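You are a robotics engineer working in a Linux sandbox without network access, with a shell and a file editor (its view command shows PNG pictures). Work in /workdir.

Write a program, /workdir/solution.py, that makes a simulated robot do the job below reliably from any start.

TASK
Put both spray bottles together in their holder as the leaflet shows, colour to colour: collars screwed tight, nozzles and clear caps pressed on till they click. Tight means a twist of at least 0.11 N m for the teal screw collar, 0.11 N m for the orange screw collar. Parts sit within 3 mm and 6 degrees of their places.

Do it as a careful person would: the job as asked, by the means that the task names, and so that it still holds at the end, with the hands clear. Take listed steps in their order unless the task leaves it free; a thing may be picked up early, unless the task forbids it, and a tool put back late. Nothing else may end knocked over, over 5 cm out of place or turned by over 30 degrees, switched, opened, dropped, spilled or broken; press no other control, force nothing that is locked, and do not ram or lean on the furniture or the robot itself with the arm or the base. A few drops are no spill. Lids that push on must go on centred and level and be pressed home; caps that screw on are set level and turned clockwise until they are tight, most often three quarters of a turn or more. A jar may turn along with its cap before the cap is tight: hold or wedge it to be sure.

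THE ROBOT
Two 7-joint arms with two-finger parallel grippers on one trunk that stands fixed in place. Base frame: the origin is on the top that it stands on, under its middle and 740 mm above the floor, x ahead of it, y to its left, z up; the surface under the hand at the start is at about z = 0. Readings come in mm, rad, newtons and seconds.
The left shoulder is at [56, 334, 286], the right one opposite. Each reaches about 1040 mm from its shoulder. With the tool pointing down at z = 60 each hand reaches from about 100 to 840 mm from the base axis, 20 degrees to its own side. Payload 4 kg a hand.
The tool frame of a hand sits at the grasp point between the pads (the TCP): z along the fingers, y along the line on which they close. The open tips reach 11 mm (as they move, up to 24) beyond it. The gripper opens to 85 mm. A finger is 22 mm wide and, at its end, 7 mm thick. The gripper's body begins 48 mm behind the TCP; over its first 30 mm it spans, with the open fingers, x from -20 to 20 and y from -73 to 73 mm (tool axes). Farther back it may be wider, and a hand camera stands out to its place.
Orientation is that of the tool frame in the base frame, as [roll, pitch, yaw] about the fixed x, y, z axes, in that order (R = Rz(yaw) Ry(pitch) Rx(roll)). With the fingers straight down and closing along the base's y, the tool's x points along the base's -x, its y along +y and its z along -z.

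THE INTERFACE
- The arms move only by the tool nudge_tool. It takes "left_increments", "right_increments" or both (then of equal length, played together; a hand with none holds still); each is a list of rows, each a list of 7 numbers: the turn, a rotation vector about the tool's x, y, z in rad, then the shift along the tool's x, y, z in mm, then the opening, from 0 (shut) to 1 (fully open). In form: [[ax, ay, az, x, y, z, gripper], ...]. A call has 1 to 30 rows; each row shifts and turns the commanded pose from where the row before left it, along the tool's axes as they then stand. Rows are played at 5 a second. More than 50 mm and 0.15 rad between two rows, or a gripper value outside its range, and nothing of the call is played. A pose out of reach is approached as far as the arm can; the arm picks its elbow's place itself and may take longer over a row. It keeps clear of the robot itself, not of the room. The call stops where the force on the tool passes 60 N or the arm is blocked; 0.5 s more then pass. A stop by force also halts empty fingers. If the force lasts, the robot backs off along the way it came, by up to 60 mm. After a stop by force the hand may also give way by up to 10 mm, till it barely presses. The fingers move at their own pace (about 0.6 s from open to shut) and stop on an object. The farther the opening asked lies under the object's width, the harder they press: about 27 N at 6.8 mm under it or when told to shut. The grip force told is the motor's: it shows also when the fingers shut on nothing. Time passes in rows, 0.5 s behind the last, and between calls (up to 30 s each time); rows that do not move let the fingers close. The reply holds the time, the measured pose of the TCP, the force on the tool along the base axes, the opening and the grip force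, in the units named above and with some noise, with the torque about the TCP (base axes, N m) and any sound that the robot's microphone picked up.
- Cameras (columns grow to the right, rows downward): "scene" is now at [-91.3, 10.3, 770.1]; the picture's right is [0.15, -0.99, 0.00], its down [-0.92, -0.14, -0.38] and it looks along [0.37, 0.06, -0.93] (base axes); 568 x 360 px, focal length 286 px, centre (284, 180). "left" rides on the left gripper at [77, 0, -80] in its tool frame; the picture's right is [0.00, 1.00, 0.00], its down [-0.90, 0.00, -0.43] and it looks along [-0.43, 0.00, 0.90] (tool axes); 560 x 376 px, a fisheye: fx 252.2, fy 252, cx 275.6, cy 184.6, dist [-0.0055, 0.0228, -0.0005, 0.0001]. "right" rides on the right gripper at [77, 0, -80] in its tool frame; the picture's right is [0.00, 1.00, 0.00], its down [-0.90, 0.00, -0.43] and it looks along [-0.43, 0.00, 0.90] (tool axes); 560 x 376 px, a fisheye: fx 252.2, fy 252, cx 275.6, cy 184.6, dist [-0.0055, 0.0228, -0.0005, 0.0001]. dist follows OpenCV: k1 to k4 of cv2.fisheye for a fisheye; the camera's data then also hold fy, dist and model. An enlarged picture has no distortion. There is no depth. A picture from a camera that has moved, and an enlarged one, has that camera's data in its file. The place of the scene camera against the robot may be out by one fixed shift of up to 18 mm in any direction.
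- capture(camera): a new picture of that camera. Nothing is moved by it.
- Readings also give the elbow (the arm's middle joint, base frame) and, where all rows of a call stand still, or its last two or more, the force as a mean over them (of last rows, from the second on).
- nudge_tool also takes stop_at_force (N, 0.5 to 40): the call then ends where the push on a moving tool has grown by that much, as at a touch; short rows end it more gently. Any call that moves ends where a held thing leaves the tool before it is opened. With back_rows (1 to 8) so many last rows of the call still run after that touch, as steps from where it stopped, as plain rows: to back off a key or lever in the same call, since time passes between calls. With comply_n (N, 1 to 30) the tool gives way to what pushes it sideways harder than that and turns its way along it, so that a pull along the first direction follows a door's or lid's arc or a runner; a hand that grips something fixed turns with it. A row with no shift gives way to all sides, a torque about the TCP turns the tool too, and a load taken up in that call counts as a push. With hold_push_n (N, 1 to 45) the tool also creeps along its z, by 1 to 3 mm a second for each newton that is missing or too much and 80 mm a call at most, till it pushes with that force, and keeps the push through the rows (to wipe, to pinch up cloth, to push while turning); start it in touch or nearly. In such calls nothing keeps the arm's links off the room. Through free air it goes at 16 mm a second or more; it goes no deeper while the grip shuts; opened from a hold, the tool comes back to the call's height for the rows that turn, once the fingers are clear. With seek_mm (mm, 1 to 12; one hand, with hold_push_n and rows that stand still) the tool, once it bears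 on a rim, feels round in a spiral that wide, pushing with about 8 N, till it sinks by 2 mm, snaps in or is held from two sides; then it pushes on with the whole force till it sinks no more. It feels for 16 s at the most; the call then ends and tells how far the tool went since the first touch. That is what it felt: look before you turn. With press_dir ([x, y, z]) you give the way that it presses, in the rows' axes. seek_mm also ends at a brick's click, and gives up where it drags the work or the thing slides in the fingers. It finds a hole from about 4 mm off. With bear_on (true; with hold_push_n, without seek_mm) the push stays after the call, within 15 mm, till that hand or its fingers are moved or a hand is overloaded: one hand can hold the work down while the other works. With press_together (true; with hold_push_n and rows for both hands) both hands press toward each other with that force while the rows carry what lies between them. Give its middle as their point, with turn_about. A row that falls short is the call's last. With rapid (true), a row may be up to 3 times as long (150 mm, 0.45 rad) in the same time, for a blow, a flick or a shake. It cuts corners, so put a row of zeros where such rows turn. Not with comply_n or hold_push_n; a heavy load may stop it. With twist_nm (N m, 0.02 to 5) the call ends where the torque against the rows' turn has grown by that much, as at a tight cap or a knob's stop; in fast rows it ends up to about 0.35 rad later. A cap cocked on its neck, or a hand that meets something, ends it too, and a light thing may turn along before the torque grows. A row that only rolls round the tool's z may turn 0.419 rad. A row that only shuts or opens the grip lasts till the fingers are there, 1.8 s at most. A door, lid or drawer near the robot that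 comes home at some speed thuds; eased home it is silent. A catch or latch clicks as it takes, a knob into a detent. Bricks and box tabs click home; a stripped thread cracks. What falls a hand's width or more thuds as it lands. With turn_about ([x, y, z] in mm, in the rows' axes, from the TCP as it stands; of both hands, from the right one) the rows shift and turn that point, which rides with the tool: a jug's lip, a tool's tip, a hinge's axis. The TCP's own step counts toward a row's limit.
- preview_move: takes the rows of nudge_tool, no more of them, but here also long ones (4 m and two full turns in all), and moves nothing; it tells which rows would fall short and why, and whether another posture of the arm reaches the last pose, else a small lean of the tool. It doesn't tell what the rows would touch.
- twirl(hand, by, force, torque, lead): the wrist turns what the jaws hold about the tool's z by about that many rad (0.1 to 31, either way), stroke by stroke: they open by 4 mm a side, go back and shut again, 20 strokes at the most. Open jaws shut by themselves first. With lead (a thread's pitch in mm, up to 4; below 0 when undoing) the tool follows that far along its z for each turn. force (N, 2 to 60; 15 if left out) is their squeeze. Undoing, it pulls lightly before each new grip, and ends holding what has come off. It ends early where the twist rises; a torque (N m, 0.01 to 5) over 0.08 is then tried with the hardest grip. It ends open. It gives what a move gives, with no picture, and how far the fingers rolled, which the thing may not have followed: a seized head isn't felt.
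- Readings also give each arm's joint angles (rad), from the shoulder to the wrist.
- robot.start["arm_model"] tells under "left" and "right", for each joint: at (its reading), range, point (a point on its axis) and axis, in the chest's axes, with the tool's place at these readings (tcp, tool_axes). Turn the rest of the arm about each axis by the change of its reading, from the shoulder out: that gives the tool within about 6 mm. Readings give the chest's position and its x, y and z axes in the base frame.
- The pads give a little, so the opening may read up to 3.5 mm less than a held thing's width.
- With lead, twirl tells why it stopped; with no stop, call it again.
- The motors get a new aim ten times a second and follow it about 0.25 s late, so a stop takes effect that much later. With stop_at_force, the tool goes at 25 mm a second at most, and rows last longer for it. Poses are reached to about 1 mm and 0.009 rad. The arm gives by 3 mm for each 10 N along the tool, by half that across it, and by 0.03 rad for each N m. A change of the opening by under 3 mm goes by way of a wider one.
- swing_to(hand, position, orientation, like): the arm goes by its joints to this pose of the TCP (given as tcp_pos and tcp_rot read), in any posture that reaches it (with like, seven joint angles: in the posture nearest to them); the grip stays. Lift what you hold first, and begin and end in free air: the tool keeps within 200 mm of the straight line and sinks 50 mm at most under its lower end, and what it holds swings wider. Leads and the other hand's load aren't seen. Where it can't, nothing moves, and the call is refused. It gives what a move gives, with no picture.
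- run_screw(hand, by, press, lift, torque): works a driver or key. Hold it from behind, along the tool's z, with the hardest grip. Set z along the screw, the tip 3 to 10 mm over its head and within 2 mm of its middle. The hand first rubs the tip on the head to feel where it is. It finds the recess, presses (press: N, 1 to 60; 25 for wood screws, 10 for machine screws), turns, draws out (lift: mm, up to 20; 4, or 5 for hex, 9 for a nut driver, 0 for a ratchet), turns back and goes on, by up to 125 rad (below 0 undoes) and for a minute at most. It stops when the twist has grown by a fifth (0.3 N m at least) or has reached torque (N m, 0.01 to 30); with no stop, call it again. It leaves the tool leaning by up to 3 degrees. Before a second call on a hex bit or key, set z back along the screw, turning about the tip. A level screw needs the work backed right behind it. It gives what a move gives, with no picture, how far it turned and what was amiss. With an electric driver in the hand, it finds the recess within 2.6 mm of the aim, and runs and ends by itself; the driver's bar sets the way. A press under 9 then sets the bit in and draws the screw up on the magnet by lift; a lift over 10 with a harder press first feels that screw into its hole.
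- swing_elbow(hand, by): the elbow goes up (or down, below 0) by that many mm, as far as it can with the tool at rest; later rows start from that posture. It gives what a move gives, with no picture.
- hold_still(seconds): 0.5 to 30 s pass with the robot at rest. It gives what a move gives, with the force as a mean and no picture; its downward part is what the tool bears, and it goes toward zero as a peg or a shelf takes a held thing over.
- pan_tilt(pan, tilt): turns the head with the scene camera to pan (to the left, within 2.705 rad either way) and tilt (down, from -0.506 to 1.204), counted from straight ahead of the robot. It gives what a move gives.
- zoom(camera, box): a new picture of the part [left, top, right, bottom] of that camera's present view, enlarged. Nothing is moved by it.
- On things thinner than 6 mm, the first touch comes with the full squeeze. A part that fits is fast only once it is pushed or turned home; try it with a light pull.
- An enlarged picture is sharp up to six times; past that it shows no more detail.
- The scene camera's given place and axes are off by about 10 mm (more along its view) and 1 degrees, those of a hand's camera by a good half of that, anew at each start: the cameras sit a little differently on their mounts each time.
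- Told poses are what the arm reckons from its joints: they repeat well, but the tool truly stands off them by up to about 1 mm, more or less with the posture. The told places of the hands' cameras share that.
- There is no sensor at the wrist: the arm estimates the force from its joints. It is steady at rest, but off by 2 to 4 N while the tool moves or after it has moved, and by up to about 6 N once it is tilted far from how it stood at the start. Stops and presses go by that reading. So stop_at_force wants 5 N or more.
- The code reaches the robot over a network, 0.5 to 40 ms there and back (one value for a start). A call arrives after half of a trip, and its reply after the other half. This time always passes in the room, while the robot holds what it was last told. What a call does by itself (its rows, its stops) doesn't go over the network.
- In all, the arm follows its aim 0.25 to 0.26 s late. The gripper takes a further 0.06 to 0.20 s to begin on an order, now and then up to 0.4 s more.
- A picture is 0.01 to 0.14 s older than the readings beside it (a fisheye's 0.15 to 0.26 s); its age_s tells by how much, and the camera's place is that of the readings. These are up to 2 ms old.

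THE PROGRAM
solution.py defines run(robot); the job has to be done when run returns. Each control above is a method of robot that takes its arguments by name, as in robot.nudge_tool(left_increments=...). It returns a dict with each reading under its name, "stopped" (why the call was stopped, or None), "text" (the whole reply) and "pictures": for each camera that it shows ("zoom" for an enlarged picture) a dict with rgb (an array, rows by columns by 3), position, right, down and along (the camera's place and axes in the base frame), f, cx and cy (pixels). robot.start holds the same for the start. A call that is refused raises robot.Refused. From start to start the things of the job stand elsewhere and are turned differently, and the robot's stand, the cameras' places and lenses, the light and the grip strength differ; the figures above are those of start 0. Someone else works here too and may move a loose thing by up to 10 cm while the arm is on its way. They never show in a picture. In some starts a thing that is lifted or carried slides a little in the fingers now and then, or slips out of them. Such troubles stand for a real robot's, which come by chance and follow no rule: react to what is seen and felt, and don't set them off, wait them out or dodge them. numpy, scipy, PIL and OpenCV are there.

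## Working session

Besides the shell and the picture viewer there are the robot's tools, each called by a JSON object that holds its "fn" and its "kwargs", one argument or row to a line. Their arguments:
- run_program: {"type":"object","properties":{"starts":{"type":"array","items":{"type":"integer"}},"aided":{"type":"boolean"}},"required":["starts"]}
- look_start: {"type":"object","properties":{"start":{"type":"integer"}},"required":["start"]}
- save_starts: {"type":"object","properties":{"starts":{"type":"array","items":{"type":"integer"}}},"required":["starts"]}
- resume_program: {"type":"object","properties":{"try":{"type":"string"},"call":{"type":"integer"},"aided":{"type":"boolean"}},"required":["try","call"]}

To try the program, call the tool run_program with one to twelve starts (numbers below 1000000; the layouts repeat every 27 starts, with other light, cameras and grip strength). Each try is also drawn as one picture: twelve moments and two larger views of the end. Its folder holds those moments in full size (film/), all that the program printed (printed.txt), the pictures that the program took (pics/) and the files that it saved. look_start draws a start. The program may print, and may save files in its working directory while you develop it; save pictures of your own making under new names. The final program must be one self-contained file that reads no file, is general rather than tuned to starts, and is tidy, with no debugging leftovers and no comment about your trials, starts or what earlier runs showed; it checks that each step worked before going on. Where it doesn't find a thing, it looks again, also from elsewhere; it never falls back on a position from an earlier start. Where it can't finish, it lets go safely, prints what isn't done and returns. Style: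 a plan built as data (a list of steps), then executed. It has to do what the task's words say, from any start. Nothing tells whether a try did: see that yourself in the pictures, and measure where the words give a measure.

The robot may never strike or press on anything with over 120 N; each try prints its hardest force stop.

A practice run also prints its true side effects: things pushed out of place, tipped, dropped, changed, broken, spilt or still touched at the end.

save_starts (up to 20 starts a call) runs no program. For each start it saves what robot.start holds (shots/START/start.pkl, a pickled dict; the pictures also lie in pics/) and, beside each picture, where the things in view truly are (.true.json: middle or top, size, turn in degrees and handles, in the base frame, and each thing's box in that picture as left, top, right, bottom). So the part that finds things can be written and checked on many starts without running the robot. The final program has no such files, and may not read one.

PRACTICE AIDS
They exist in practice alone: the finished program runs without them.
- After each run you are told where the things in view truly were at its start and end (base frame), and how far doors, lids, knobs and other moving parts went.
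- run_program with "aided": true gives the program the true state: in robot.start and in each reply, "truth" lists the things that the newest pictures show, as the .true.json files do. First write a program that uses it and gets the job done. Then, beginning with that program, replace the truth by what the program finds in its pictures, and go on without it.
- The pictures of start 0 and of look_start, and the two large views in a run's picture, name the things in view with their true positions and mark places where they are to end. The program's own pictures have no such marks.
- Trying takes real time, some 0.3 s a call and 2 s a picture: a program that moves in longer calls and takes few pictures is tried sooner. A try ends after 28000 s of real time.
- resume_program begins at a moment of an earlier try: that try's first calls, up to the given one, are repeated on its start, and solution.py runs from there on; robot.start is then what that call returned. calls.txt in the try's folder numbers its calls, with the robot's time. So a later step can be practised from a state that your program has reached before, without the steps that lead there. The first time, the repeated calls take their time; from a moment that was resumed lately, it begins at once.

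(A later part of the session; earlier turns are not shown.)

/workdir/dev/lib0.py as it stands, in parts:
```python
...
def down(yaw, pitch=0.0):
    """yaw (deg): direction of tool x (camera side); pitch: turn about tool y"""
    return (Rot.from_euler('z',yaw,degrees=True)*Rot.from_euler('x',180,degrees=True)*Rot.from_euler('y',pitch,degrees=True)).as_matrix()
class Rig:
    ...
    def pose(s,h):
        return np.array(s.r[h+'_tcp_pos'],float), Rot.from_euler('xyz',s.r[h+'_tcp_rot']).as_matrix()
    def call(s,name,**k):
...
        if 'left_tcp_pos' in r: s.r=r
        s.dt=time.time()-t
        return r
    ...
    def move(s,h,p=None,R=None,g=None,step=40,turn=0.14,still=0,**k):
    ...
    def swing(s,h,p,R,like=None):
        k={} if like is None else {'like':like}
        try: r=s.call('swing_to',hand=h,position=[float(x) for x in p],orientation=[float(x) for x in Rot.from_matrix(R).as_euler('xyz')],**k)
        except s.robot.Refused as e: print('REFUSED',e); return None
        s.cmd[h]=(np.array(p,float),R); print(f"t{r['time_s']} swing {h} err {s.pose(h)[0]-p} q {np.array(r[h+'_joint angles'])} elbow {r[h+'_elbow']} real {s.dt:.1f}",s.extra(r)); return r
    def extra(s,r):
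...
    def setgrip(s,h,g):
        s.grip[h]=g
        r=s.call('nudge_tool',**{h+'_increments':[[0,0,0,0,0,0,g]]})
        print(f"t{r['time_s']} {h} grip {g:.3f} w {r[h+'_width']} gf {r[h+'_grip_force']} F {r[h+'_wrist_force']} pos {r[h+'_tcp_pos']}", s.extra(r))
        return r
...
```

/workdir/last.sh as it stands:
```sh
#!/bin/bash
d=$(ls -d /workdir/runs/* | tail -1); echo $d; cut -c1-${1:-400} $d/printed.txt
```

{"fn": "resume_program", "kwargs": {
  "try": "006_start1",
  "call": 39,
  "aided": true
}}

```text
start 1: the program ran to its end; ended at 126 s after 50 calls; force stops 0; side effects: ms bottle orange is still touched; ms collar orange is still touched; gift towel is still touched; picture: runs/008_start1/film.png
truly, at the start (base frame, mm): teal spray bottle middle [449.0, -336.0, 58.0], turned -27.0 degrees; pump with dip tube middle [365.0, -305.0, 68.0], turned -90.0 degrees; orange spray bottle middle [335.0, -184.0, 58.0], turned 92.0 degrees; pump with dip tube middle [365.0, 195.0, 68.0], turned -90.0 degrees; teal screw collar middle [403.0, 4.0, 20.0], turned 177.0 degrees; black spray nozzle middle [301.0, -227.0, 16.0], turned 59.0 degrees; clear dust cap middle [227.0, -56.0, 24.0], turned -25.0 degrees; orange screw collar middle [397.0, -80.0, 20.0], turned -46.0 degrees; black spray nozzle middle [226.0, 253.0, 16.0], turned 50.0 degrees; clear dust cap middle [380.0, 291.0, 24.0], turned -134.0 degrees; spray bottle leaflet middle [656.0, 5.0, 133.0], turned -85.0 degrees; spray project board middle [365.0, -55.0, 51.0], turned -90.0 degrees; bottle holder middle [290.0, -55.0, 23.0], turned -90.0 degrees; orange sock middle [579.0, 412.0, 4.0], its own corners (two of the hem, then the upper outer ends) [[438.0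, 449.0, 5.0], [571.0, 347.0, 5.0], [731.0, 419.0, 6.0], [704.0, 470.0, 7.0]], the middle of its top edge [550.0, 417.0, 1.0], 100% lying open
truly, at the end (base frame, mm): teal spray bottle middle [449.0, -336.0, 58.0], turned -27.0 degrees; pump with dip tube middle [291.0, -100.0, 80.0], turned -36.0 degrees; orange spray bottle middle [291.0, -99.0, 64.0], turned -124.0 degrees; teal screw collar middle [403.0, 4.0, 20.0], turned 177.0 degrees; black spray nozzle middle [301.0, -227.0, 16.0], turned 59.0 degrees; clear dust cap middle [227.0, -56.0, 24.0], turned -25.0 degrees; orange screw collar middle [291.0, -100.0, 115.0], turned 173.0 degrees; black spray nozzle middle [226.0, 253.0, 16.0], turned 50.0 degrees; bottle holder middle [290.0, -55.0, 23.0], turned -90.0 degrees; spray project board middle [365.0, -55.0, 51.0], turned -90.0 degrees; spray bottle leaflet middle [656.0, 5.0, 133.0], turned -85.0 degrees
[290.0, -100.0, 116.0], 130.0, 0)] ['stops so far: 1'] 5.7
33 104.7 [290.3, -99.0, 127.8] -3.082 T -0.13 -0.01 F [-0.4, -0.5, 2.9] 27.7 [([290.0, -99.0, 64.0], 37.0, 0), ([290.0, -99.0, 116.0], 101.0, 0)] ['stops so far: 1'] 6.9
t106.6 right grip 0.450 w 38.6 gf 0.1 F [-0.8, -0.6, -0.3] pos [290.9, -98.7, 127.9] ['stops so far: 1']
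#36 t108.2 right at [ 289.8 -100.   125.5] err [-0.5 -1.  -2.3] F [-0.2, -0.7, -0.2] Tz -0.09 w 38.6 ['stops so far: 1']
#37 t110.0 right at [290.  -99.9 125.3] err [-0.3 -0.9 -2.5] F [0.5, -0.7, -0.3] Tz -0.12 w 38.6 ['stops so far: 1']
#38 t112.1 right at [ 289.3 -100.1  125.4] err [-1.  -1.1 -2.4] F [0.1, 0.0, 0.2] Tz -0.16 w 38.6 ['stops so far: 1']
t113.6 right grip 0.220 w 27.7 gf 30.5 F [-0.3, 0.0, 0.5] pos [289.4, -100.0, 125.2] ['stops so far: 1']
40 114.8 [289.6, -99.6, 124.7] -0.106 T -0.3 -0.16 F [0.5, -1.8, 5.4] 27.7 [([290.0, -100.0, 64.0], 31.0, 0), ([290.0, -100.0, 116.0], 72.0, 1)] ['stops so far: 1'] 5.7
41 116.1 [289.9, -99.8, 124.5] -0.534 T -0.08 -0.15 F [-0.3, 0.1, 4.6] 27.7 [([290.0, -100.0, 64.0], 29.0, 0), ([290.0, -100.0, 115.0], 43.0, 0)] ['stops so far: 1'] 4.7
42 117.4 [289.8, -99.5, 124.3] -0.96 T -0.25 -0.18 F [0.5, -0.5, 5.9] 27.7 [([290.0, -100.0, 64.0], 27.0, 0), ([290.0, -100.0, 115.0], 14.0, 0)] ['stops so far: 1'] 4.4
43 118.7 [289.9, -99.6, 124.2] -1.361 T -0.03 -0.14 F [-0.2, -0.4, 4.2] 27.7 [([289.0, -100.0, 64.0], 9.0, 0), ([289.0, -100.0, 115.0], -14.0, 0)] ['stops so far: 1'] 5.5
44 119.9 [289.6, -99.6, 123.8] -1.749 T -0.04 -0.15 F [1.9, -2.0, 6.1] 27.7 [([289.0, -100.0, 64.0], 5.0, 0), ([289.0, -100.0, 115.0], -43.0, 0)] ['stops so far: 1'] 5.9
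45 121.2 [290.1, -99.7, 123.7] -2.112 T -0.02 -0.15 F [0.2, -0.6, 5.4] 27.7 [([290.0, -99.0, 64.0], -17.0, 0), ([290.0, -99.0, 115.0], -72.0, 0)] ['stops so far: 1'] 5.9
46 122.5 [290.2, -99.8, 123.8] -2.471 T -0.17 -0.16 F [-0.1, -1.2, 5.9] 27.7 [([290.0, -99.0, 64.0], -44.0, 0), ([290.0, -99.0, 115.0], -101.0, 0)] ['stops so far: 1'] 6.2
47 123.8 [290.0, -99.7, 123.8] -2.841 T -0.09 -0.16 F [-0.5, -0.1, 8.3] 27.3 [([290.0, -99.0, 64.0], -70.0, 0), ([290.0, -99.0, 115.0], -129.0, 0)] ['stops so far: 1'] 5.5
48 125.0 [289.8, -99.2, 123.7] -3.077 T -0.21 -0.23 F [0.1, -0.1, 4.2] 27.3 [([290.0, -99.0, 64.0], -98.0, 0), ([290.0, -99.0, 115.0], -158.0, 0)] ['stops so far: 1'] 5.3
49 126.3 [290.5, -99.5, 123.6] -3.084 T -0.11 -0.16 F [0.7, 0.2, 5.0] 27.3 [([291.0, -99.0, 64.0], -124.0, 0), ([291.0, -100.0, 115.0], 173.0, 0)] ['stops so far: 1'] 5.9
```

```bash
cd /workdir; ./last.sh 330 | head -32
```

```text
/workdir/runs/008_start1
#1 t64.1 left at [290.4 -35.2  71.5] err [ 0.4 56.8 -0.5] F [0.6, 1.0, 2.5] Tz 0.02 w 59.3 ['the left upper arm leant on something, up to 24 N', 'stops so far: 1', 'stopped in row 4 (left hand): the arm was blocked; the commanded pose is now the measured one']
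t65.2 left grip 0.300 w 25.4 gf 0.1 F [0.3, 0.4, 2.6] pos [290.5, -35.1, 71.5] ['stops so far: 1']
   TRUTH orange spray bottle [291.0, -100.0, 64.0] 93.0 0 [15.0, 113.0]
   TRUTH orange screw collar [290.0, -100.0, 120.0] -46.0 0 [109.0, 131.0]
t66.2 right grip 0.450 w 38.2 gf 0.0 F [-1.3, -1.6, -0.4] pos [289.4, -99.9, 135.2] ['stops so far: 1']
#5 t67.8 right at [ 290.  -100.5  135.3] err [ 0.7 -0.4  0. ] F [-0.2, -0.9, -0.3] Tz -0.13 w 38.2 ['stops so far: 1']
#6 t69.1 right at [289.5 -99.9 135.4] err [0.2 0.2 0.1] F [0.2, 0.5, 0.9] Tz -0.26 w 38.2 ['stops so far: 1']
t70.4 right grip 0.220 w 27.7 gf 26.3 F [-0.5, 0.5, 0.4] pos [289.5, -99.9, 135.3] ['stops so far: 1']
8 71.7 [290.1, -99.6, 134.7] 0.197 T 0.04 0.02 F [-0.6, -0.4, 4.8] 27.7 [([291.0, -100.0, 64.0], 87.0, 0), ([291.0, -101.0, 120.0], -75.0, 0)] ['stops so far: 1'] 5.7
9 73.0 [289.8, -99.4, 134.4] -0.19 T -0.25 0.0 F [-0.9, -1.0, 6.0] 27.7 [([290.0, -101.0, 64.0], 85.0, 0), ([290.0, -101.0, 120.0], -104.0, 0)] ['stops so far: 1'] 5.7
10 74.2 [289.8, -99.8, 134.2] -0.56 T -0.13 -0.02 F [0.8, 0.6, 5.8] 27.7 [([290.0, -101.0, 64.0], 82.0, 0), ([289.0, -101.0, 120.0], -133.0, 0)] ['stops so far: 1'] 5.3
11 75.5 [290.2, -99.5, 133.9] -0.929 T -0.09 -0.05 F [0.2, 0.4, 4.3] 27.7 [([289.0, -100.0, 64.0], 79.0, 0), ([289.0, -100.0, 119.0], -161.0, 0)] ['stops so far: 1'] 4.2
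12 76.8 [290.2, -99.3, 133.6] -1.311 T -0.12 -0.01 F [0.9, -1.7, 5.0] 27.7 [([289.0, -100.0, 64.0], 77.0, 0), ([289.0, -99.0, 119.0], 170.0, 0)] ['stops so far: 1'] 3.9
13 78.0 [290.1, -99.3, 133.4] -1.709 T -0.03 -0.01 F [-1.9, -0.6, 7.7] 27.7 [([289.0, -99.0, 64.0], 76.0, 1), ([289.0, -99.0, 119.0], 141.0, 0)] ['stops so far: 1'] 4.1
14 79.3 [290.0, -99.9, 133.4] -2.107 T -0.26 -0.02 F [0.7, -2.0, 5.5] 27.7 [([289.0, -99.0, 64.0], 75.0, 0), ([289.0, -99.0, 119.0], 113.0, 0)] ['stops so far: 1'] 5.1
15 80.7 [290.3, -99.6, 133.2] -2.519 T -0.1 -0.07 F [-0.6, -0.5, 4.0] 27.7 [([290.0, -99.0, 64.0], 71.0, 0), ([290.0, -98.0, 118.0], 84.0, 0)] ['stops so far: 1'] 4.5
16 82.0 [290.3, -99.5, 133.0] -2.939 T -0.17 -0.01 F [-0.3, -2.2, 4.4] 27.7 [([290.0, -99.0, 64.0], 69.0, 1), ([291.0, -98.0, 118.0], 55.0, 1)] ['stops so far: 1'] 4.7
17 83.4 [290.0, -99.4, 132.5] -3.079 T -0.16 0.04 F [0.2, -0.8, 5.1] 27.7 [([291.0, -99.0, 64.0], 64.0, 1), ([291.0, -99.0, 118.0], 27.0, 1)] ['stops so far: 1'] 5.4
t85.3 right grip 0.450 w 37.8 gf 0.0 F [0.8, -0.4, 0.5] pos [290.5, -99.5, 132.7] ['stops so far: 1']
#20 t87.1 right at [290.2 -99.7 130.7] err [ 0.2 -0.3 -1.8] F [-0.2, 0.0, -0.3] Tz -0.2 w 37.8 ['stops so far: 1']
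#21 t88.9 right at [290.2 -99.6 130.5] err [ 0.2 -0.2 -2. ] F [0.5, -1.0, -0.2] Tz -0.15 w 37.8 ['stops so far: 1']
#22 t91.0 right at [289.9 -99.9 130.2] err [-0.1 -0.5 -2.3] F [0.2, -0.8, 0.5] Tz -0.14 w 37.8 ['stops so far: 1']
t91.9 right grip 0.220 w 28.1 gf 24.8 F [0.7, -1.1, 0.8] pos [290.0, -100.1, 130.4] ['stops so far: 1']
24 93.2 [289.9, -99.9, 129.4] -0.14 T -0.05 0.02 F [-1.9, 0.1, 5.2] 27.7 [([290.0, -100.0, 64.0], 54.0, 0), ([290.0, -100.0, 118.0], -2.0, 0)] ['stops so far: 1'] 6.1
25 94.5 [290.1, -99.4, 129.5] -0.576 T -0.14 -0.03 F [0.7, -1.7, 5.2] 27.7 [([290.0, -100.0, 64.0], 52.0, 1), ([290.0, -99.0, 118.0], -30.0, 1)] ['stops so far: 1'] 6.3
26 95.8 [289.8, -99.8, 129.2] -1.002 T -0.09 -0.1 F [-0.8, 0.3, 5.5] 27.7 [([290.0, -100.0, 64.0], 50.0, 0), ([290.0, -100.0, 117.0], -59.0, 1)] ['stops so far: 1'] 6.9
27 97.0 [290.1, -99.8, 129.0] -1.417 T -0.25 -0.07 F [0.5, -0.6, 5.9] 27.7 [([290.0, -100.0, 64.0], 48.0, 0), ([290.0, -100.0, 117.0], -88.0, 0)] ['stops so far: 1'] 6.3
28 98.3 [289.6, -99.5, 128.7] -1.808 T -0.17 -0.08 F [0.1, -1.2, 6.0] 27.7 [([290.0, -100.0, 64.0], 46.0, 0), ([290.0, -100.0, 117.0], -116.0, 0)] ['stops so far: 1'] 5.3
29 99.6 [289.9, -99.3, 128.4] -2.183 T -0.06 -0.11 F [-1.2, -1.2, 6.3] 27.7 [([290.0, -99.0, 64.0], 44.0, 0), ([290.0, -99.0, 117.0], -145.0, 0)] ['stops so far: 1'] 6.0
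30 100.9 [290.1, -99.4, 128.2] -2.548 T -0.16 -0.09 F [-0.3, -1.8, 6.0] 27.7 [([290.0, -100.0, 64.0], 43.0, 0), ([290.0, -100.0, 117.0], -173.0, 0)] ['stops so far: 1'] 5.0
31 102.1 [290.0, -99.3, 128.1] -2.911 T -0.07 -0.06 F [-1.5, -0.2, 8.0] 27.7 [([290.0, -99.0, 64.0], 42.0, 0), ([290.0, -99.0, 116.0], 158.0, 0)] ['stops so far: 1'] 4.6
```

```bash
cd /workdir; cat > dev/kin0.py <<'E'
class Kin:
    def __init__(s, start, hand):
        m=start['arm_model'][hand]; s.q0=np.array(m['at']); s.lim=np.array(m['range'])
        C=np.array(start['chest axes']).T; c=np.array(start['chest position'])
        s.pt=np.array(m['point'])@C.T+c; s.ax=np.array(m['axis'])@C.T; s.ax/=np.linalg.norm(s.ax,axis=1)[:,None]
        s.tcp=C@np.array(m['tcp'])+c; s.R=Rot.from_matrix(C@np.array(m['tool_axes']).T).as_matrix()
    def fk(s,q):
        R=np.eye(3); t=np.zeros(3); P=[];A=[]
        Rs=Rot.from_rotvec(s.ax*(q-s.q0)[:,None]).as_matrix()
        for i in range(7):
            P.append(R@s.pt[i]+t); A.append(R@s.ax[i])
            t=t+R@(s.pt[i]-Rs[i]@s.pt[i]); R=R@Rs[i]
        return R@s.tcp+t, R@s.R, np.array(P), np.array(A)
    def ik(s,p,R,q,pull=None):
        q=np.array(q,float)
        for it in range(80):
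            p1,R1,P,A=s.fk(q)
            e=np.r_[(p-p1)/300,Rot.from_matrix(R@R1.T).as_rotvec()]
            J=np.c_[np.cross(A,p1-P)/300,A].T
            Ji=J.T@np.linalg.inv(J@J.T+1e-4*np.eye(6)); dq=Ji@e
            if pull is not None and it<50: dq+=(np.eye(7)-Ji@J)@pull(q,P,A)
            dq*=min(1,0.3/max(np.abs(dq).max(),1e-9)); q=np.clip(q+dq,s.lim[:,0],s.lim[:,1])
            if np.abs(e).max()<1e-4 and (pull is None or it>=50): return q
        return None
def elbow_up(q,P,A):
    g=np.zeros(7); g[:3]=np.cross(A[:3],P[3]-P[:3])[:,2]/420; return 0.8*g
E
cat dev/lib0.py dev/kin0.py > tmp/t.py; cat >> tmp/t.py <<'E'
st=pickle.load(open('shots/1/start.pkl','rb'))
K={h:Kin(st,h) for h in('left','right')}
print(K['left'].fk(np.array([-1.045, 1.929, -0.895, 2.307, -0.283, 0.195, 2.595]))[0:3:2])
for x in (240,290):
  for y in (-10,90,190):
    for yaw in (-75,-90,-105,-135):
      for pitch in (75,):
        p=np.array([x,y,75.]);R=down(yaw,pitch)
        q=np.array([0,0.3,0,1.8,0,1.0,0.]);
        for k in np.linspace(0.2,1,5):
            q=K['left'].ik(p+[0,0,150*(1-k)],down(yaw,pitch*k),q,elbow_up) if q is not None else None
        print(x,y,yaw,pitch,q, None if q is None else K['left'].fk(q)[2][3])
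E
python3 tmp/t.py
```

```text
(array([289.5 ,  60.07,  74.85]), array([[ 59.77, 330.02, 157.5 ],
       [ 55.14, 332.68, 285.8 ],
       [148.41, 506.39, 212.04],
       [251.54, 676.34, 142.94],
       [277.4 , 472.71, 106.18],
       [288.5 , 369.4 ,  85.24],
       [289.08, 202.09,  79.71]]))
240 -10 -75 75 None None
240 -10 -90 75 None None
240 -10 -105 75 None None
240 -10 -135 75 None None
240 90 -75 75 None None
240 90 -90 75 None None
240 90 -105 75 None None
240 90 -135 75 None None
240 190 -75 75 None None
240 190 -90 75 None None
240 190 -105 75 None None
240 190 -135 75 [-0.23  1.12 -0.07  1.96 -0.56  1.33  3.05] [427.5  423.1  467.94]
290 -10 -75 75 None None
290 -10 -90 75 None None
290 -10 -105 75 None None
290 -10 -135 75 [ 0.3   1.14  0.02  1.75 -1.04  1.45  2.93] [427.51 222.93 460.04]
290 90 -75 75 None None
290 90 -90 75 None None
290 90 -105 75 None None
290 90 -135 75 [ 0.08  1.13  0.02  1.81 -0.83  1.46  3.01] [440.36 305.37 463.59]
290 190 -75 75 None None
290 190 -90 75 None None
290 190 -105 75 None None
290 190 -135 75 [-0.15  1.14  0.02  1.8  -0.61  1.49  3.04] [436.68 390.96 462.69]
```

```bash
cd /workdir; cat dev/lib0.py dev/kin0.py > tmp/t.py; cat >> tmp/t.py <<'E'
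st=pickle.load(open('shots/1/start.pkl','rb'))
K={h:Kin(st,h) for h in('left','right')}
k=K['left']; k.lim[[0,2,4,6]]=[-9,9]; k.lim[5]=[-3,3]
for x in (240,290):
  for y in (-10,90,190):
    for yaw in (-75,-90,-110):
      for pitch in (75,):
        p=np.array([x,y,75.]);R=down(yaw,pitch)
        out=[]
        for sw in (0,-25,-50,25):
          q=np.array([0,0.3,0,1.8,0,1.0,1.5])
          def pull(q,P,A):
            w=P[5]-P[1]; w/=np.linalg.norm(w); up=np.array([0,0,1.])-w*w[2]; up/=np.linalg.norm(up)
            d=Rot.from_rotvec(w*np.radians(sw)).apply(up)
            g=np.zeros(7); g[:3]=np.cross(A[:3],P[3]-P[:3])@d/420; return 0.8*g
          for kk in np.linspace(0.2,1,5):
            q=k.ik(p+[0,0,150*(1-kk)],down(yaw,pitch*kk),q,pull) if q is not None else None
          out.append('None' if q is None else f"{np.round(q[[1,3,4,5,6]],1)} e{np.round(k.fk(q)[2][3]).astype(int)}")
        print(x,y,yaw,*out)
E
python3 tmp/t.py | sed 's/  */ /g'
```

```text
240 -10 -75 None None None None
240 -10 -90 None None None None
240 -10 -110 [ 1.2 2.3 -1.5 1.3 3.5] e[437 249 454] [ 1.2 2.3 -1.4 0.9 3.4] e[452 381 428] [ 1.7 2.3 -0.1 0.1 2.1] e[408 563 251] [ 1.2 2.3 -1.6 1.7 3.5] e[398 122 427]
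240 90 -75 None None None None
240 90 -90 None None None None
240 90 -110 [ 1.2 2.3 -1.2 1.2 3.5] e[442 383 453] [ 1.2 2.3 -1. 0.8 3.2] e[412 513 427] [ 1.4 2.3 -0.5 0.5 2.7] e[361 616 351] [ 1.2 2.3 -1.3 1.6 3.6] e[449 251 425]
240 190 -75 None None None None
240 190 -90 None None None None
240 190 -110 [ 1.1 2.2 -0.8 1.2 3.3] e[402 499 463] [ 1.2 2.2 -0.5 0.9 2.9] e[334 611 436] [ 1.4 2.2 -0.1 0.8 2.4] e[259 693 362] [ 1.2 2.2 -1. 1.5 3.6] e[450 377 435]
290 -10 -75 None None None None
290 -10 -90 None [ 1.3 2.4 1.2 -1.1 0.7] e[460 390 399] [ 1.5 2.4 1.1 -0.7 0.9] e[440 505 328] None
290 -10 -110 [ 1.1 2.2 -1.4 1.3 3.3] e[434 262 467] [ 1.2 2.1 -1.3 0.9 3.2] e[446 391 441] [ 1.4 2.1 -0.9 0.5 2.9] e[436 503 363] [ 1.2 2.2 -1.5 1.7 3.3] e[401 137 439]
290 90 -75 None None None None
290 90 -90 None None None None
290 90 -110 [ 1.1 2.2 -1.1 1.3 3.3] e[437 375 466] [ 1.2 2.1 -0.9 0.9 3. ] e[411 502 440] [ 1.4 2.1 -0.5 0.6 2.6] e[369 604 365] [ 1.2 2.2 -1.3 1.7 3.4] e[442 245 439]
290 190 -75 None None None None
290 190 -90 [ 1.2 2.3 -1.1 1.2 3.5] e[380 548 451] [ 1.2 2.3 -0.9 0.8 3.2] e[294 650 425] [ 1.4 2.3 -0.3 0.5 2.6] e[203 720 350] [ 1.2 2.3 -1.2 1.5 3.7] e[444 432 423]
290 190 -110 [ 1.1 2.1 -0.8 1.3 3.2] e[409 476 469] [ 1.2 2.1 -0.6 1. 2.9] e[351 590 443] [ 1.4 2.1 -0.1 0.9 2.4] e[285 675 369] [ 1.2 2.1 -1. 1.6 3.5] e[450 356 442]
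```

```bash
cd /workdir; cat > dev/e4.py <<'E'
def run(robot):
    g=Rig(robot); h='right'; g.grip[h]=0.22
    H=np.array([290,-100.])
    def tr(r):
        t=[t for t in r['truth'] if 'orange s' in t['name'] and 'sock' not in t['name']]
        return [t[1]['centre'][2],t[0]['yaw'],t[1]['yaw'],'rel',(t[0]['yaw']-t[1]['yaw'])%360] if len(t)==2 else t
    def turn(a,n,**k):
        r=g.call('nudge_tool',right_increments=[[0,0,a,0,0,0,0.22]]*n+[[0,0,0,0,0,0,0.22]]*k.pop('still',0),**k)
        print(g.n,r['time_s'],r['right_tcp_pos'][2],r['right_tcp_rot'][2],'T',r['right_wrist_torque'][2],r['left_wrist_torque'],'F',r['right_wrist_force'][2],r['left_wrist_force'],tr(r),g.extra(r),round(g.dt,1))
        g.cmd[h]=(np.r_[H,g.pose(h)[0][2]-r['right_wrist_force'][2]*0.3],g.pose(h)[1])
    g.verbose=True
    g.move('left',[300,150,220],down(-90,60))
    R=down(45,-60); P=np.r_[H,72]-R[:,2]*12
    g.swing('left',P-R[:,2]*90,R,[0.3,0.7,0,1.7,-0.5,1.5,0])
    def back(yaws):
        z=g.pose(h)[0][2]; g.move(h,[*H,z]); g.setgrip(h,0.43)
        for y in yaws: g.move(h,None,down(y),turn=0.4)
        g.setgrip(h,0.22)
    back((90,170)); turn(0.4,12,hold_push_n=8)
    back((0,90,170)); turn(0.4,12,hold_push_n=8)
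    back((0,90,170)); turn(0.4,5,hold_push_n=8); turn(0.2,3,hold_push_n=8)
    turn(0.2,3,hold_push_n=16); turn(0.2,3,hold_push_n=25);turn(0.2,3,hold_push_n=25)
    back((0,70))
    g.move('left',P,R,g=0.65); g.setgrip('left',0.3); g.call('capture',camera='scene')
    for i in range(22): turn(0.06,1,still=2)
E
cat dev/lib0.py dev/e4.py > solution.py
```

```text
(no output)
```

{"fn": "resume_program", "kwargs": {
  "try": "006_start1",
  "call": 39,
  "aided": true
}}

```text
start 1: the program ran to its end; ended at 157 s after 56 calls; force stops 0; side effects: ms bottle orange is still touched; ms collar orange is still touched; picture: runs/009_start1/film.png
truly, at the start (base frame, mm): teal spray bottle middle [449.0, -336.0, 58.0], turned -27.0 degrees; pump with dip tube middle [365.0, -305.0, 68.0], turned -90.0 degrees; orange spray bottle middle [335.0, -184.0, 58.0], turned 92.0 degrees; pump with dip tube middle [365.0, 195.0, 68.0], turned -90.0 degrees; teal screw collar middle [403.0, 4.0, 20.0], turned 177.0 degrees; black spray nozzle middle [301.0, -227.0, 16.0], turned 59.0 degrees; clear dust cap middle [227.0, -56.0, 24.0], turned -25.0 degrees; orange screw collar middle [397.0, -80.0, 20.0], turned -46.0 degrees; black spray nozzle middle [226.0, 253.0, 16.0], turned 50.0 degrees; clear dust cap middle [380.0, 291.0, 24.0], turned -134.0 degrees; spray bottle leaflet middle [656.0, 5.0, 133.0], turned -85.0 degrees; spray project board middle [365.0, -55.0, 51.0], turned -90.0 degrees; bottle holder middle [290.0, -55.0, 23.0], turned -90.0 degrees; orange sock middle [579.0, 412.0, 4.0], its own corners (two of the hem, then the upper outer ends) [[438.0, 449.0, 5.0], [571.0, 347.0, 5.0], [731.0, 419.0, 6.0], [704.0, 470.0,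 7.0]], the middle of its top edge [550.0, 417.0, 1.0], 100% lying open
truly, at the end (base frame, mm): teal spray bottle middle [449.0, -336.0, 58.0], turned -27.0 degrees; pump with dip tube middle [291.0, -98.0, 80.0], turned 89.0 degrees; orange spray bottle middle [291.0, -99.0, 64.0], turned 1.0 degrees; teal screw collar middle [403.0, 4.0, 20.0], turned 177.0 degrees; black spray nozzle middle [301.0, -227.0, 16.0], turned 59.0 degrees; clear dust cap middle [227.0, -56.0, 24.0], turned -25.0 degrees; orange screw collar middle [291.0, -99.0, 114.0], turned 160.0 degrees; clear dust cap middle [380.0, 291.0, 24.0], turned -134.0 degrees; bottle holder middle [291.0, -54.0, 23.0], turned -90.0 degrees; spray project board middle [365.0, -55.0, 51.0], turned -90.0 degrees; spray bottle leaflet middle [656.0, 5.0, 133.0], turned -85.0 degrees
 []
35 132.9 117.6 1.164 T 0.0 [0.03, -0.07, 0.03] F 6.9 [1.4, 1.3, 1.1] [114.0, 11.0, -128.0, 'rel', 139.0] [] 7.9
36 134.1 117.6 1.103 T 0.14 [-0.05, -0.03, 0.05] F 5.0 [1.5, 1.8, 0.8] [114.0, 11.0, -132.0, 'rel', 143.0] [] 7.4
37 135.2 117.6 1.044 T 0.02 [0.0, -0.08, 0.09] F 5.4 [1.4, 1.4, 0.8] [114.0, 11.0, -135.0, 'rel', 146.0] [] 6.9
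38 137.0 117.7 0.981 T -0.16 [0.05, -0.1, 0.17] F 4.9 [1.1, 1.2, 1.1] [114.0, 11.0, -139.0, 'rel', 150.0] [] 11.0
39 138.1 117.6 0.92 T -0.1 [0.14, -0.17, 0.12] F 5.4 [1.5, 1.5, 1.6] [114.0, 11.0, -142.0, 'rel', 153.0] [] 7.1
40 139.2 117.6 0.862 T -0.11 [0.19, -0.19, 0.1] F 5.0 [1.5, 0.8, 1.3] [114.0, 11.0, -146.0, 'rel', 157.0] [] 7.1
41 140.4 117.6 0.801 T 0.02 [0.21, -0.19, 0.08] F 5.4 [1.2, 1.0, 1.8] [114.0, 11.0, -149.0, 'rel', 160.0] [] 7.6
42 141.5 117.5 0.742 T 0.0 [0.24, -0.23, 0.08] F 6.3 [0.6, 0.3, 2.0] [114.0, 11.0, -152.0, 'rel', 163.0] [] 7.3
43 142.6 117.5 0.686 T 0.16 [0.22, -0.12, -0.17] F 6.1 [1.4, 0.1, 1.9] [114.0, 10.0, -156.0, 'rel', 166.0] [] 7.7
44 143.8 117.5 0.628 T 0.11 [0.25, -0.09, -0.22] F 5.9 [0.3, -0.2, 1.3] [114.0, 9.0, -159.0, 'rel', 168.0] [] 7.3
45 144.9 117.6 0.569 T 0.26 [0.16, -0.01, -0.17] F 5.7 [0.3, 0.0, 1.2] [114.0, 6.0, -162.0, 'rel', 168.0] [] 7.4
46 146.0 117.6 0.511 T 0.23 [-0.06, 0.07, -0.1] F 5.5 [-0.4, -1.0, 0.1] [114.0, 4.0, -166.0, 'rel', 170.0] [] 8.0
47 147.2 117.6 0.448 T 0.24 [0.02, 0.14, -0.25] F 5.4 [0.2, -1.7, -0.1] [114.0, 2.0, -169.0, 'rel', 171.0] [] 8.0
48 148.3 117.8 0.389 T 0.22 [-0.03, 0.16, -0.1] F 5.1 [-0.1, -1.3, -0.5] [114.0, 1.0, -172.0, 'rel', 173.0] [] 8.0
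49 149.4 117.8 0.328 T 0.06 [-0.08, 0.04, 0.01] F 5.0 [-0.5, -1.0, 0.1] [114.0, 1.0, -176.0, 'rel', 177.0] [] 7.4
50 150.6 117.8 0.265 T 0.15 [-0.12, -0.04, 0.09] F 5.0 [-0.9, -0.5, -0.3] [114.0, 1.0, -180.0, 'rel', 181.0] [] 7.6
51 151.7 117.8 0.204 T 0.13 [-0.01, 0.02, 0.06] F 3.3 [-0.5, -1.2, 0.2] [114.0, 1.0, 177.0, 'rel', 184.0] [] 7.4
52 152.8 117.8 0.139 T 0.05 [-0.02, -0.05, 0.13] F 4.5 [-0.6, -1.4, 0.7] [114.0, 1.0, 173.0, 'rel', 188.0] [] 7.8
53 154.0 117.8 0.079 T -0.11 [0.09, 0.01, 0.1] F 5.5 [-0.1, -1.9, 0.2] [114.0, 1.0, 170.0, 'rel', 191.0] [] 7.8
54 155.1 117.7 0.024 T -0.01 [0.08, -0.06, 0.09] F 5.0 [-0.4, -1.5, 1.2] [114.0, 1.0, 167.0, 'rel', 194.0] [] 7.5
55 156.2 117.7 -0.038 T 0.27 [0.09, -0.02, 0.19] F 5.4 [-1.1, -1.4, 0.9] [114.0, 1.0, 163.0, 'rel', 198.0] [] 8.8
56 157.4 117.7 -0.093 T 0.09 [0.09, 0.02, 0.13] F 5.1 [-0.6, -1.5, 0.9] [114.0, 1.0, 160.0, 'rel', 201.0] [] 7.6
```

```bash
cd /workdir; ./last.sh 230 | grep -v "^#.* right at" | head -24
```

```text
/workdir/runs/009_start1
#1 t64.4 left at [299.8 149.7 220. ] err [-0.2 -0.3  0. ] F [0.4, 0.5, 1.3] Tz -0.04 w 85.0 []
t72.1 swing left err [ 0.24 -0.26  0.2 ] q [ 0.41  0.93  0.1   1.62 -0.99  1.41 -0.51] elbow [369.8, 198.9, 538.1] real 24.2 []
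t73.9 right grip 0.430 w 36.3 gf 0.0 F [-1.5, -1.2, -0.1] pos [290.0, -100.1, 135.0] []
t78.2 right grip 0.220 w 27.7 gf 26.1 F [-0.1, 0.0, 0.1] pos [290.5, -99.7, 135.0] []
8 86.0 132.4 -1.834 T 0.04 [-0.22, 0.1, 0.27] F 7.3 [-0.1, 1.5, -0.4] [118.0, 82.0, 39.0, 'rel', 43.0] [] 23.9
t88.0 right grip 0.430 w 36.7 gf 0.1 F [-0.9, 0.7, 0.3] pos [289.9, -100.2, 131.4] []
t95.3 right grip 0.220 w 27.3 gf 30.4 F [-1.2, -1.0, 0.1] pos [289.9, -100.6, 131.1] []
15 103.0 128.5 -1.832 T -0.08 [-0.07, 0.09, 0.15] F 6.1 [0.3, 0.7, -0.8] [116.0, 66.0, 123.0, 'rel', 303.0] [] 31.9
t105.1 right grip 0.430 w 36.3 gf 0.1 F [0.0, 0.5, -1.1] pos [291.0, -100.0, 128.7] []
t112.0 right grip 0.220 w 27.3 gf 25.1 F [-0.7, -1.3, -0.3] pos [290.3, -100.4, 127.1] []
22 115.5 125.5 0.964 T -0.28 [-0.1, 0.22, 0.1] F 4.8 [1.5, 0.9, -0.9] [115.0, 61.0, 8.0, 'rel', 53.0] [] 15.1
23 117.0 125.5 0.366 T -0.2 [-0.05, 0.2, 0.09] F 9.7 [1.2, 0.6, -0.5] [115.0, 61.0, -26.0, 'rel', 87.0] [] 6.3
24 118.4 125.0 -0.23 T -0.06 [0.01, 0.14, 0.12] F 14.8 [1.3, 0.7, 0.0] [114.0, 60.0, -60.0, 'rel', 120.0] [] 7.6
25 120.4 117.6 -0.834 T -0.11 [-0.03, 0.1, 0.16] F 16.0 [1.3, 1.0, 0.1] [114.0, 44.0, -92.0, 'rel', 136.0] [] 11.5
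26 121.8 117.5 -1.431 T 0.0 [-0.01, 0.13, 0.18] F 23.9 [1.3, 1.2, 0.2] [114.0, 10.0, -126.0, 'rel', 136.0] [] 11.5
t123.9 right grip 0.430 w 36.3 gf 0.0 F [0.2, -0.3, 1.2] pos [290.7, -99.3, 117.6] []
t128.3 right grip 0.220 w 26.9 gf 24.9 F [0.7, -0.8, 6.7] pos [290.8, -99.7, 117.6] []
#32 t129.9 left at [297.4 -92.5  77.6] err [ 0.05  0.15 -0.4 ] F [1.6, 1.9, 1.5] Tz 0.15 w 55.4 []
t131.7 left grip 0.300 w 33.5 gf 30.5 F [1.5, 2.7, 2.1] pos [297.4, -92.4, 77.8] []
35 132.9 117.6 1.164 T 0.0 [0.03, -0.07, 0.03] F 6.9 [1.4, 1.3, 1.1] [114.0, 11.0, -128.0, 'rel', 139.0] [] 7.9
36 134.1 117.6 1.103 T 0.14 [-0.05, -0.03, 0.05] F 5.0 [1.5, 1.8, 0.8] [114.0, 11.0, -132.0, 'rel', 143.0] [] 7.4
37 135.2 117.6 1.044 T 0.02 [0.0, -0.08, 0.09] F 5.4 [1.4, 1.4, 0.8] [114.0, 11.0, -135.0, 'rel', 146.0] [] 6.9
38 137.0 117.7 0.981 T -0.16 [0.05, -0.1, 0.17] F 4.9 [1.1, 1.2, 1.1] [114.0, 11.0, -139.0, 'rel', 150.0] [] 11.0
```

```bash
cd /workdir; ls runs; grep -ci -E "sound|crack|click|heard" runs/009_start1/printed.txt; tail -5 runs/009_start1/calls.txt; cat dev/lib0.py | head -70
```

```text
003_start0
004_start1
005_start1
006_start1
007_start1
008_start1
009_start1
0
91 152.8 s nudge_tool
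92 154.0 s nudge_tool
93 155.1 s nudge_tool
94 156.2 s nudge_tool
95 157.4 s nudge_tool
import numpy as np, cv2, time, pickle
from scipy.spatial.transform import Rotation as Rot
np.set_printoptions(precision=2, suppress=True, linewidth=160)
def down(yaw, pitch=0.0):
    """yaw (deg): direction of tool x (camera side); pitch: turn about tool y"""
    return (Rot.from_euler('z',yaw,degrees=True)*Rot.from_euler('x',180,degrees=True)*Rot.from_euler('y',pitch,degrees=True)).as_matrix()
class Rig:
    def __init__(s, robot):
        s.robot=robot; s.r=robot.start if 'left_tcp_pos' in robot.start else robot.hold_still(seconds=0.5); s.grip={h:min(1,s.r[h+'_width']/85) for h in('left','right')}; s.log=[]; s.verbose=False; s.n=0; s.cmd={h:s.pose(h) for h in('left','right')}
    def pose(s,h):
        return np.array(s.r[h+'_tcp_pos'],float), Rot.from_euler('xyz',s.r[h+'_tcp_rot']).as_matrix()
    def call(s,name,**k):
        s.n+=1; t=time.time(); r=getattr(s.robot,name)(**k)
        if 'left_tcp_pos' in r: s.r=r
        s.dt=time.time()-t
        return r
    def rows(s,p0,R0,p1,R1,g,step=40,turn=0.14):
        w=Rot.from_matrix(R0.T@R1).as_rotvec()
        n=max(1,int(np.ceil(max(np.linalg.norm(p1-p0)/step,np.linalg.norm(w)/turn))))
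        out=[];R=R0
        for i in range(n):
            out.append([*(w/n),*(R.T@(p1-p0)/n),g]); R=R@Rot.from_rotvec(w/n).as_matrix()
        return [[float(x) for x in r] for r in out]
    def move(s,h,p=None,R=None,g=None,step=40,turn=0.14,still=0,**k):
        p0,R0=s.cmd[h]
        p=p0 if p is None else np.array(p,float); R=R0 if R is None else R
        if g is not None: s.grip[h]=g
        rows=s.rows(p0,R0,p,R,s.grip[h],step,turn)+[[0,0,0,0,0,0,s.grip[h]]]*still
        for i in range(0,len(rows),30):
            r=s.call('nudge_tool',**{h+'_increments':rows[i:i+30]},**k)
            if r['stopped']: break
        p1,R1=s.pose(h)
        s.cmd[h]=(p1,R1) if r['stopped'] or 'out of reach' in r['text'] or 'hold_push_n' in k else (p,R)
        if k or s.extra(r) or s.verbose: print(f"#{s.n} t{r['time_s']} {h} at {p1} err {p1-p} F {r[h+'_wrist_force']} Tz {r[h+'_wrist_torque'][2]} w {r[h+'_width']}", s.extra(r))
        return r
    def swing(s,h,p,R,like=None):
        k={} if like is None else {'like':like}
        try: r=s.call('swing_to',hand=h,position=[float(x) for x in p],orientation=[float(x) for x in Rot.from_matrix(R).as_euler('xyz')],**k)
        except s.robot.Refused as e: print('REFUSED',e); return None
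        s.cmd[h]=(np.array(p,float),R); print(f"t{r['time_s']} swing {h} err {s.pose(h)[0]-p} q {np.array(r[h+'_joint angles'])} elbow {r[h+'_elbow']} real {s.dt:.1f}",s.extra(r)); return r
    def extra(s,r):
        return [l[:260] for l in r['text'].split('\n') if not l.startswith(('time_s','left_','right_','chest','head pan','left joints','right joints'))]
    def setgrip(s,h,g):
        s.grip[h]=g
        r=s.call('nudge_tool',**{h+'_increments':[[0,0,0,0,0,0,g]]})
        print(f"t{r['time_s']} {h} grip {g:.3f} w {r[h+'_width']} gf {r[h+'_grip_force']} F {r[h+'_wrist_force']} pos {r[h+'_tcp_pos']}", s.extra(r))
        return r
    def cam(s,h):
        p,R=s.pose(h)
        A=np.array([[0,1,0],[-0.9024,0,-0.4309],[-0.4309,0,0.9024]]).T
        return p+R@np.array([77,0,-80.]), R@A
    def zoom_at(s,h,P,half):
        c,C=s.cam(h); d=C.T@(np.array(P,float)-c)
        th=np.arctan2(np.hypot(d[0],d[1]),d[2]); k=252*th*(1-0.0055*th**2+0.0228*th**4)/max(np.hypot(d[0],d[1]),1e-9)
        u,v=275.6+k*d[0],184.6+k*d[1]; a=252*half/np.linalg.norm(d)
        r=s.call('zoom',camera=h,box=[float(x) for x in (max(0,u-a),max(0,v-a),min(560,u+a),min(376,v+a))])
        z=r['pictures']['zoom']
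        s.log.append((h,s.pose(h),z)); return r
    def shot(s,h):
        r=s.call('capture',camera=h); s.log.append((h,s.pose(h) if h!='scene' else None,r['pictures'][h])); return r
def show(r,*names):
    for t in r.get('truth',[]):
        if any(n in t['name'] for n in names): print('   TRUTH',*[v for k,v in t.items() if k not in('size','box')])
```

View /workdir/runs/009_start1/film/11_157s.png

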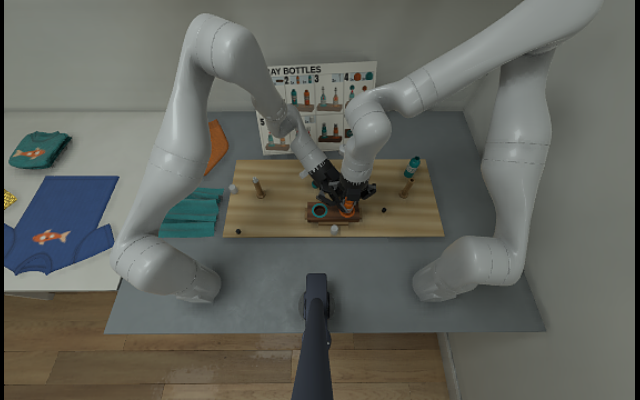

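```bash
cd /workdir; sed -n 60,63p runs/009_start1/calls.txt; cat > dev/e4.py <<'E'
def run(robot):
    g=Rig(robot); h='right'; g.grip[h]=0.22
    H=np.array([290,-100.])
    def tr(r):
        t=[t for t in r['truth'] if 'orange s' in t['name'] and 'sock' not in t['name']]
        return [t[1]['centre'][2],t[0]['yaw'],t[1]['yaw'],'rel',(t[0]['yaw']-t[1]['yaw'])%360] if len(t)==2 else t
    def turn(a,n,**k):
        r=g.call('nudge_tool',right_increments=[[0,0,a,0,0,a*0.43,0.22]]*n+[[0,0,0,0,0,0,0.22]]*k.pop('still',0),**k)
        print(g.n,r['time_s'],r['right_tcp_pos'][2],r['right_tcp_rot'][2],'T',r['right_wrist_torque'][2],r['left_wrist_torque'],'F',r['right_wrist_force'][2],r['left_wrist_force'],tr(r),g.extra(r),round(g.dt,1))
        return r
    g.verbose=True
    R=down(45,-60); P=np.r_[H,66]-R[:,2]*12
    g.setgrip(h,0.43); g.move(h,[*H,128],down(150),turn=0.4); g.move(h,[*H,130],down(170)); g.setgrip(h,0.22)
    g.move('left',P,R,g=0.65); g.setgrip('left',0.3); g.call('capture',camera='scene')
    for i in range(24):
        r=turn(0.1,2)
        if 'crack' in r['text']: print(r['text']); turn(0.1,2); break
E
cat dev/lib0.py dev/e4.py > solution.py
```

```text
60 112.0 s nudge_tool
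61 115.5 s nudge_tool
62 117.0 s nudge_tool
63 118.4 s nudge_tool
```

{"fn": "resume_program", "kwargs": {
  "try": "009_start1",
  "call": 62,
  "aided": true
}}

```text
start 1: the program ran to its end; ended at 151 s after 31 calls; force stops 0; side effects: ms bottle orange is still touched; ms collar orange is still touched; picture: runs/010_start1/film.png
truly, at the start (base frame, mm): teal spray bottle middle [449.0, -336.0, 58.0], turned -27.0 degrees; pump with dip tube middle [365.0, -305.0, 68.0], turned -90.0 degrees; orange spray bottle middle [335.0, -184.0, 58.0], turned 92.0 degrees; pump with dip tube middle [365.0, 195.0, 68.0], turned -90.0 degrees; teal screw collar middle [403.0, 4.0, 20.0], turned 177.0 degrees; black spray nozzle middle [301.0, -227.0, 16.0], turned 59.0 degrees; clear dust cap middle [227.0, -56.0, 24.0], turned -25.0 degrees; orange screw collar middle [397.0, -80.0, 20.0], turned -46.0 degrees; black spray nozzle middle [226.0, 253.0, 16.0], turned 50.0 degrees; clear dust cap middle [380.0, 291.0, 24.0], turned -134.0 degrees; spray bottle leaflet middle [656.0, 5.0, 133.0], turned -85.0 degrees; spray project board middle [365.0, -55.0, 51.0], turned -90.0 degrees; bottle holder middle [290.0, -55.0, 23.0], turned -90.0 degrees; orange sock middle [579.0, 412.0, 4.0], its own corners (two of the hem, then the upper outer ends) [[438.0, 449.0, 5.0], [571.0, 347.0, 5.0], [731.0, 419.0, 6.0], [704.0, 470.0, 7.0]], the middle of its top edge [550.0, 417.0, 1.0], 100% lying open
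truly, at the end (base frame, mm): teal spray bottle middle [449.0, -336.0, 58.0], turned -27.0 degrees; pump with dip tube middle [289.0, -101.0, 81.0], turned 147.0 degrees; orange spray bottle middle [290.0, -100.0, 65.0], turned 60.0 degrees; pump with dip tube middle [365.0, 195.0, 68.0], turned -90.0 degrees; teal screw collar middle [403.0, 4.0, 20.0], turned 177.0 degrees; black spray nozzle middle [301.0, -227.0, 16.0], turned 59.0 degrees; clear dust cap middle [227.0, -56.0, 24.0], turned -25.0 degrees; orange screw collar middle [290.0, -101.0, 114.0], turned 59.0 degrees; clear dust cap middle [380.0, 291.0, 24.0], turned -134.0 degrees; bottle holder middle [290.0, -55.0, 23.0], turned -90.0 degrees; spray project board middle [365.0, -55.0, 51.0], turned -90.0 degrees; spray bottle leaflet middle [656.0, 5.0, 133.0], turned -85.0 degrees
0.17 [-0.1, 0.07, 0.21] F -0.7 [2.5, 0.7, 0.3] [115.0, 60.0, -60.0, 'rel', 120.0] [] 4.5
11 130.8 127.0 2.163 T -0.06 [-0.1, 0.03, 0.33] F 0.5 [1.9, 0.8, 0.4] [115.0, 60.0, -72.0, 'rel', 132.0] [] 4.1
12 131.7 126.9 1.963 T -0.07 [-0.03, 0.05, 0.29] F 0.0 [1.9, -0.2, 0.2] [115.0, 60.0, -83.0, 'rel', 143.0] [] 4.6
13 132.6 126.9 1.764 T -0.12 [-0.13, 0.06, 0.34] F -0.2 [1.5, -0.7, -0.7] [115.0, 60.0, -95.0, 'rel', 155.0] [] 4.3
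14 133.6 126.9 1.567 T 0.0 [-0.14, 0.11, 0.3] F -0.6 [1.4, -1.0, -0.3] [114.0, 60.0, -106.0, 'rel', 166.0] [] 4.3
15 135.0 126.8 1.369 T -0.15 [-0.05, -0.14, 0.3] F 0.5 [0.7, 0.4, 1.1] [114.0, 60.0, -117.0, 'rel', 177.0] [] 7.7
16 136.0 127.0 1.166 T -0.15 [-0.02, -0.14, 0.23] F -0.4 [1.3, -1.4, 2.3] [115.0, 60.0, -129.0, 'rel', 189.0] [] 7.9
17 137.0 126.6 0.963 T -0.05 [0.03, -0.11, 0.14] F 1.0 [1.2, -1.9, 0.5] [114.0, 60.0, -141.0, 'rel', 201.0] [] 5.1
18 137.9 126.9 0.766 T -0.13 [-0.03, -0.22, 0.18] F -0.5 [1.6, -1.1, 2.6] [114.0, 60.0, -152.0, 'rel', 212.0] [] 4.8
19 138.8 126.6 0.562 T -0.1 [-0.11, -0.3, 0.18] F -0.5 [1.3, -0.6, 1.7] [114.0, 60.0, -164.0, 'rel', 224.0] [] 4.6
20 139.8 126.9 0.365 T -0.05 [-0.06, -0.31, 0.12] F 1.5 [1.5, -0.9, 2.8] [114.0, 60.0, -175.0, 'rel', 235.0] [] 3.9
21 141.5 127.0 0.166 T -0.19 [-0.09, -0.26, 0.33] F 0.8 [0.3, -0.6, 3.8] [114.0, 60.0, 174.0, 'rel', 246.0] [] 5.8
22 142.4 127.1 -0.033 T -0.11 [-0.14, -0.05, 0.09] F 0.6 [1.2, -0.2, 4.3] [115.0, 60.0, 162.0, 'rel', 258.0] [] 3.5
23 143.4 126.9 -0.239 T -0.13 [-0.18, -0.01, 0.09] F 0.2 [0.7, -0.8, 3.3] [114.0, 60.0, 151.0, 'rel', 269.0] [] 5.0
24 144.4 126.7 -0.434 T -0.14 [-0.14, 0.11, 0.15] F 0.5 [1.2, -1.3, 2.6] [114.0, 60.0, 139.0, 'rel', 281.0] [] 4.1
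25 145.3 126.7 -0.635 T -0.1 [-0.24, 0.13, 0.2] F -1.0 [0.9, 0.0, 2.7] [114.0, 60.0, 128.0, 'rel', 292.0] [] 4.2
26 146.2 127.1 -0.831 T -0.05 [-0.22, 0.18, 0.16] F -1.1 [0.9, -1.3, 4.0] [115.0, 60.0, 117.0, 'rel', 303.0] [] 3.8
27 147.2 126.6 -1.037 T -0.05 [-0.15, 0.19, -0.01] F -0.5 [1.9, -0.8, 3.1] [114.0, 60.0, 105.0, 'rel', 315.0] [] 3.7
28 148.1 126.6 -1.234 T -0.03 [-0.07, 0.19, 0.21] F -0.5 [1.5, -0.2, 3.2] [114.0, 60.0, 94.0, 'rel', 326.0] [] 5.1
29 149.0 126.9 -1.433 T 0.01 [-0.17, 0.07, 0.27] F 0.0 [1.1, -0.5, 4.4] [114.0, 60.0, 82.0, 'rel', 338.0] [] 4.9
30 150.0 126.8 -1.637 T -0.07 [-0.17, -0.05, 0.31] F 0.0 [1.4, 1.1, 3.4] [114.0, 60.0, 71.0, 'rel', 349.0] [] 3.1
31 150.9 126.4 -1.832 T 0.06 [-0.17, 0.02, 0.17] F -0.9 [1.8, 0.9, 3.1] [114.0, 60.0, 59.0, 'rel', 1.0] [] 4.4
```

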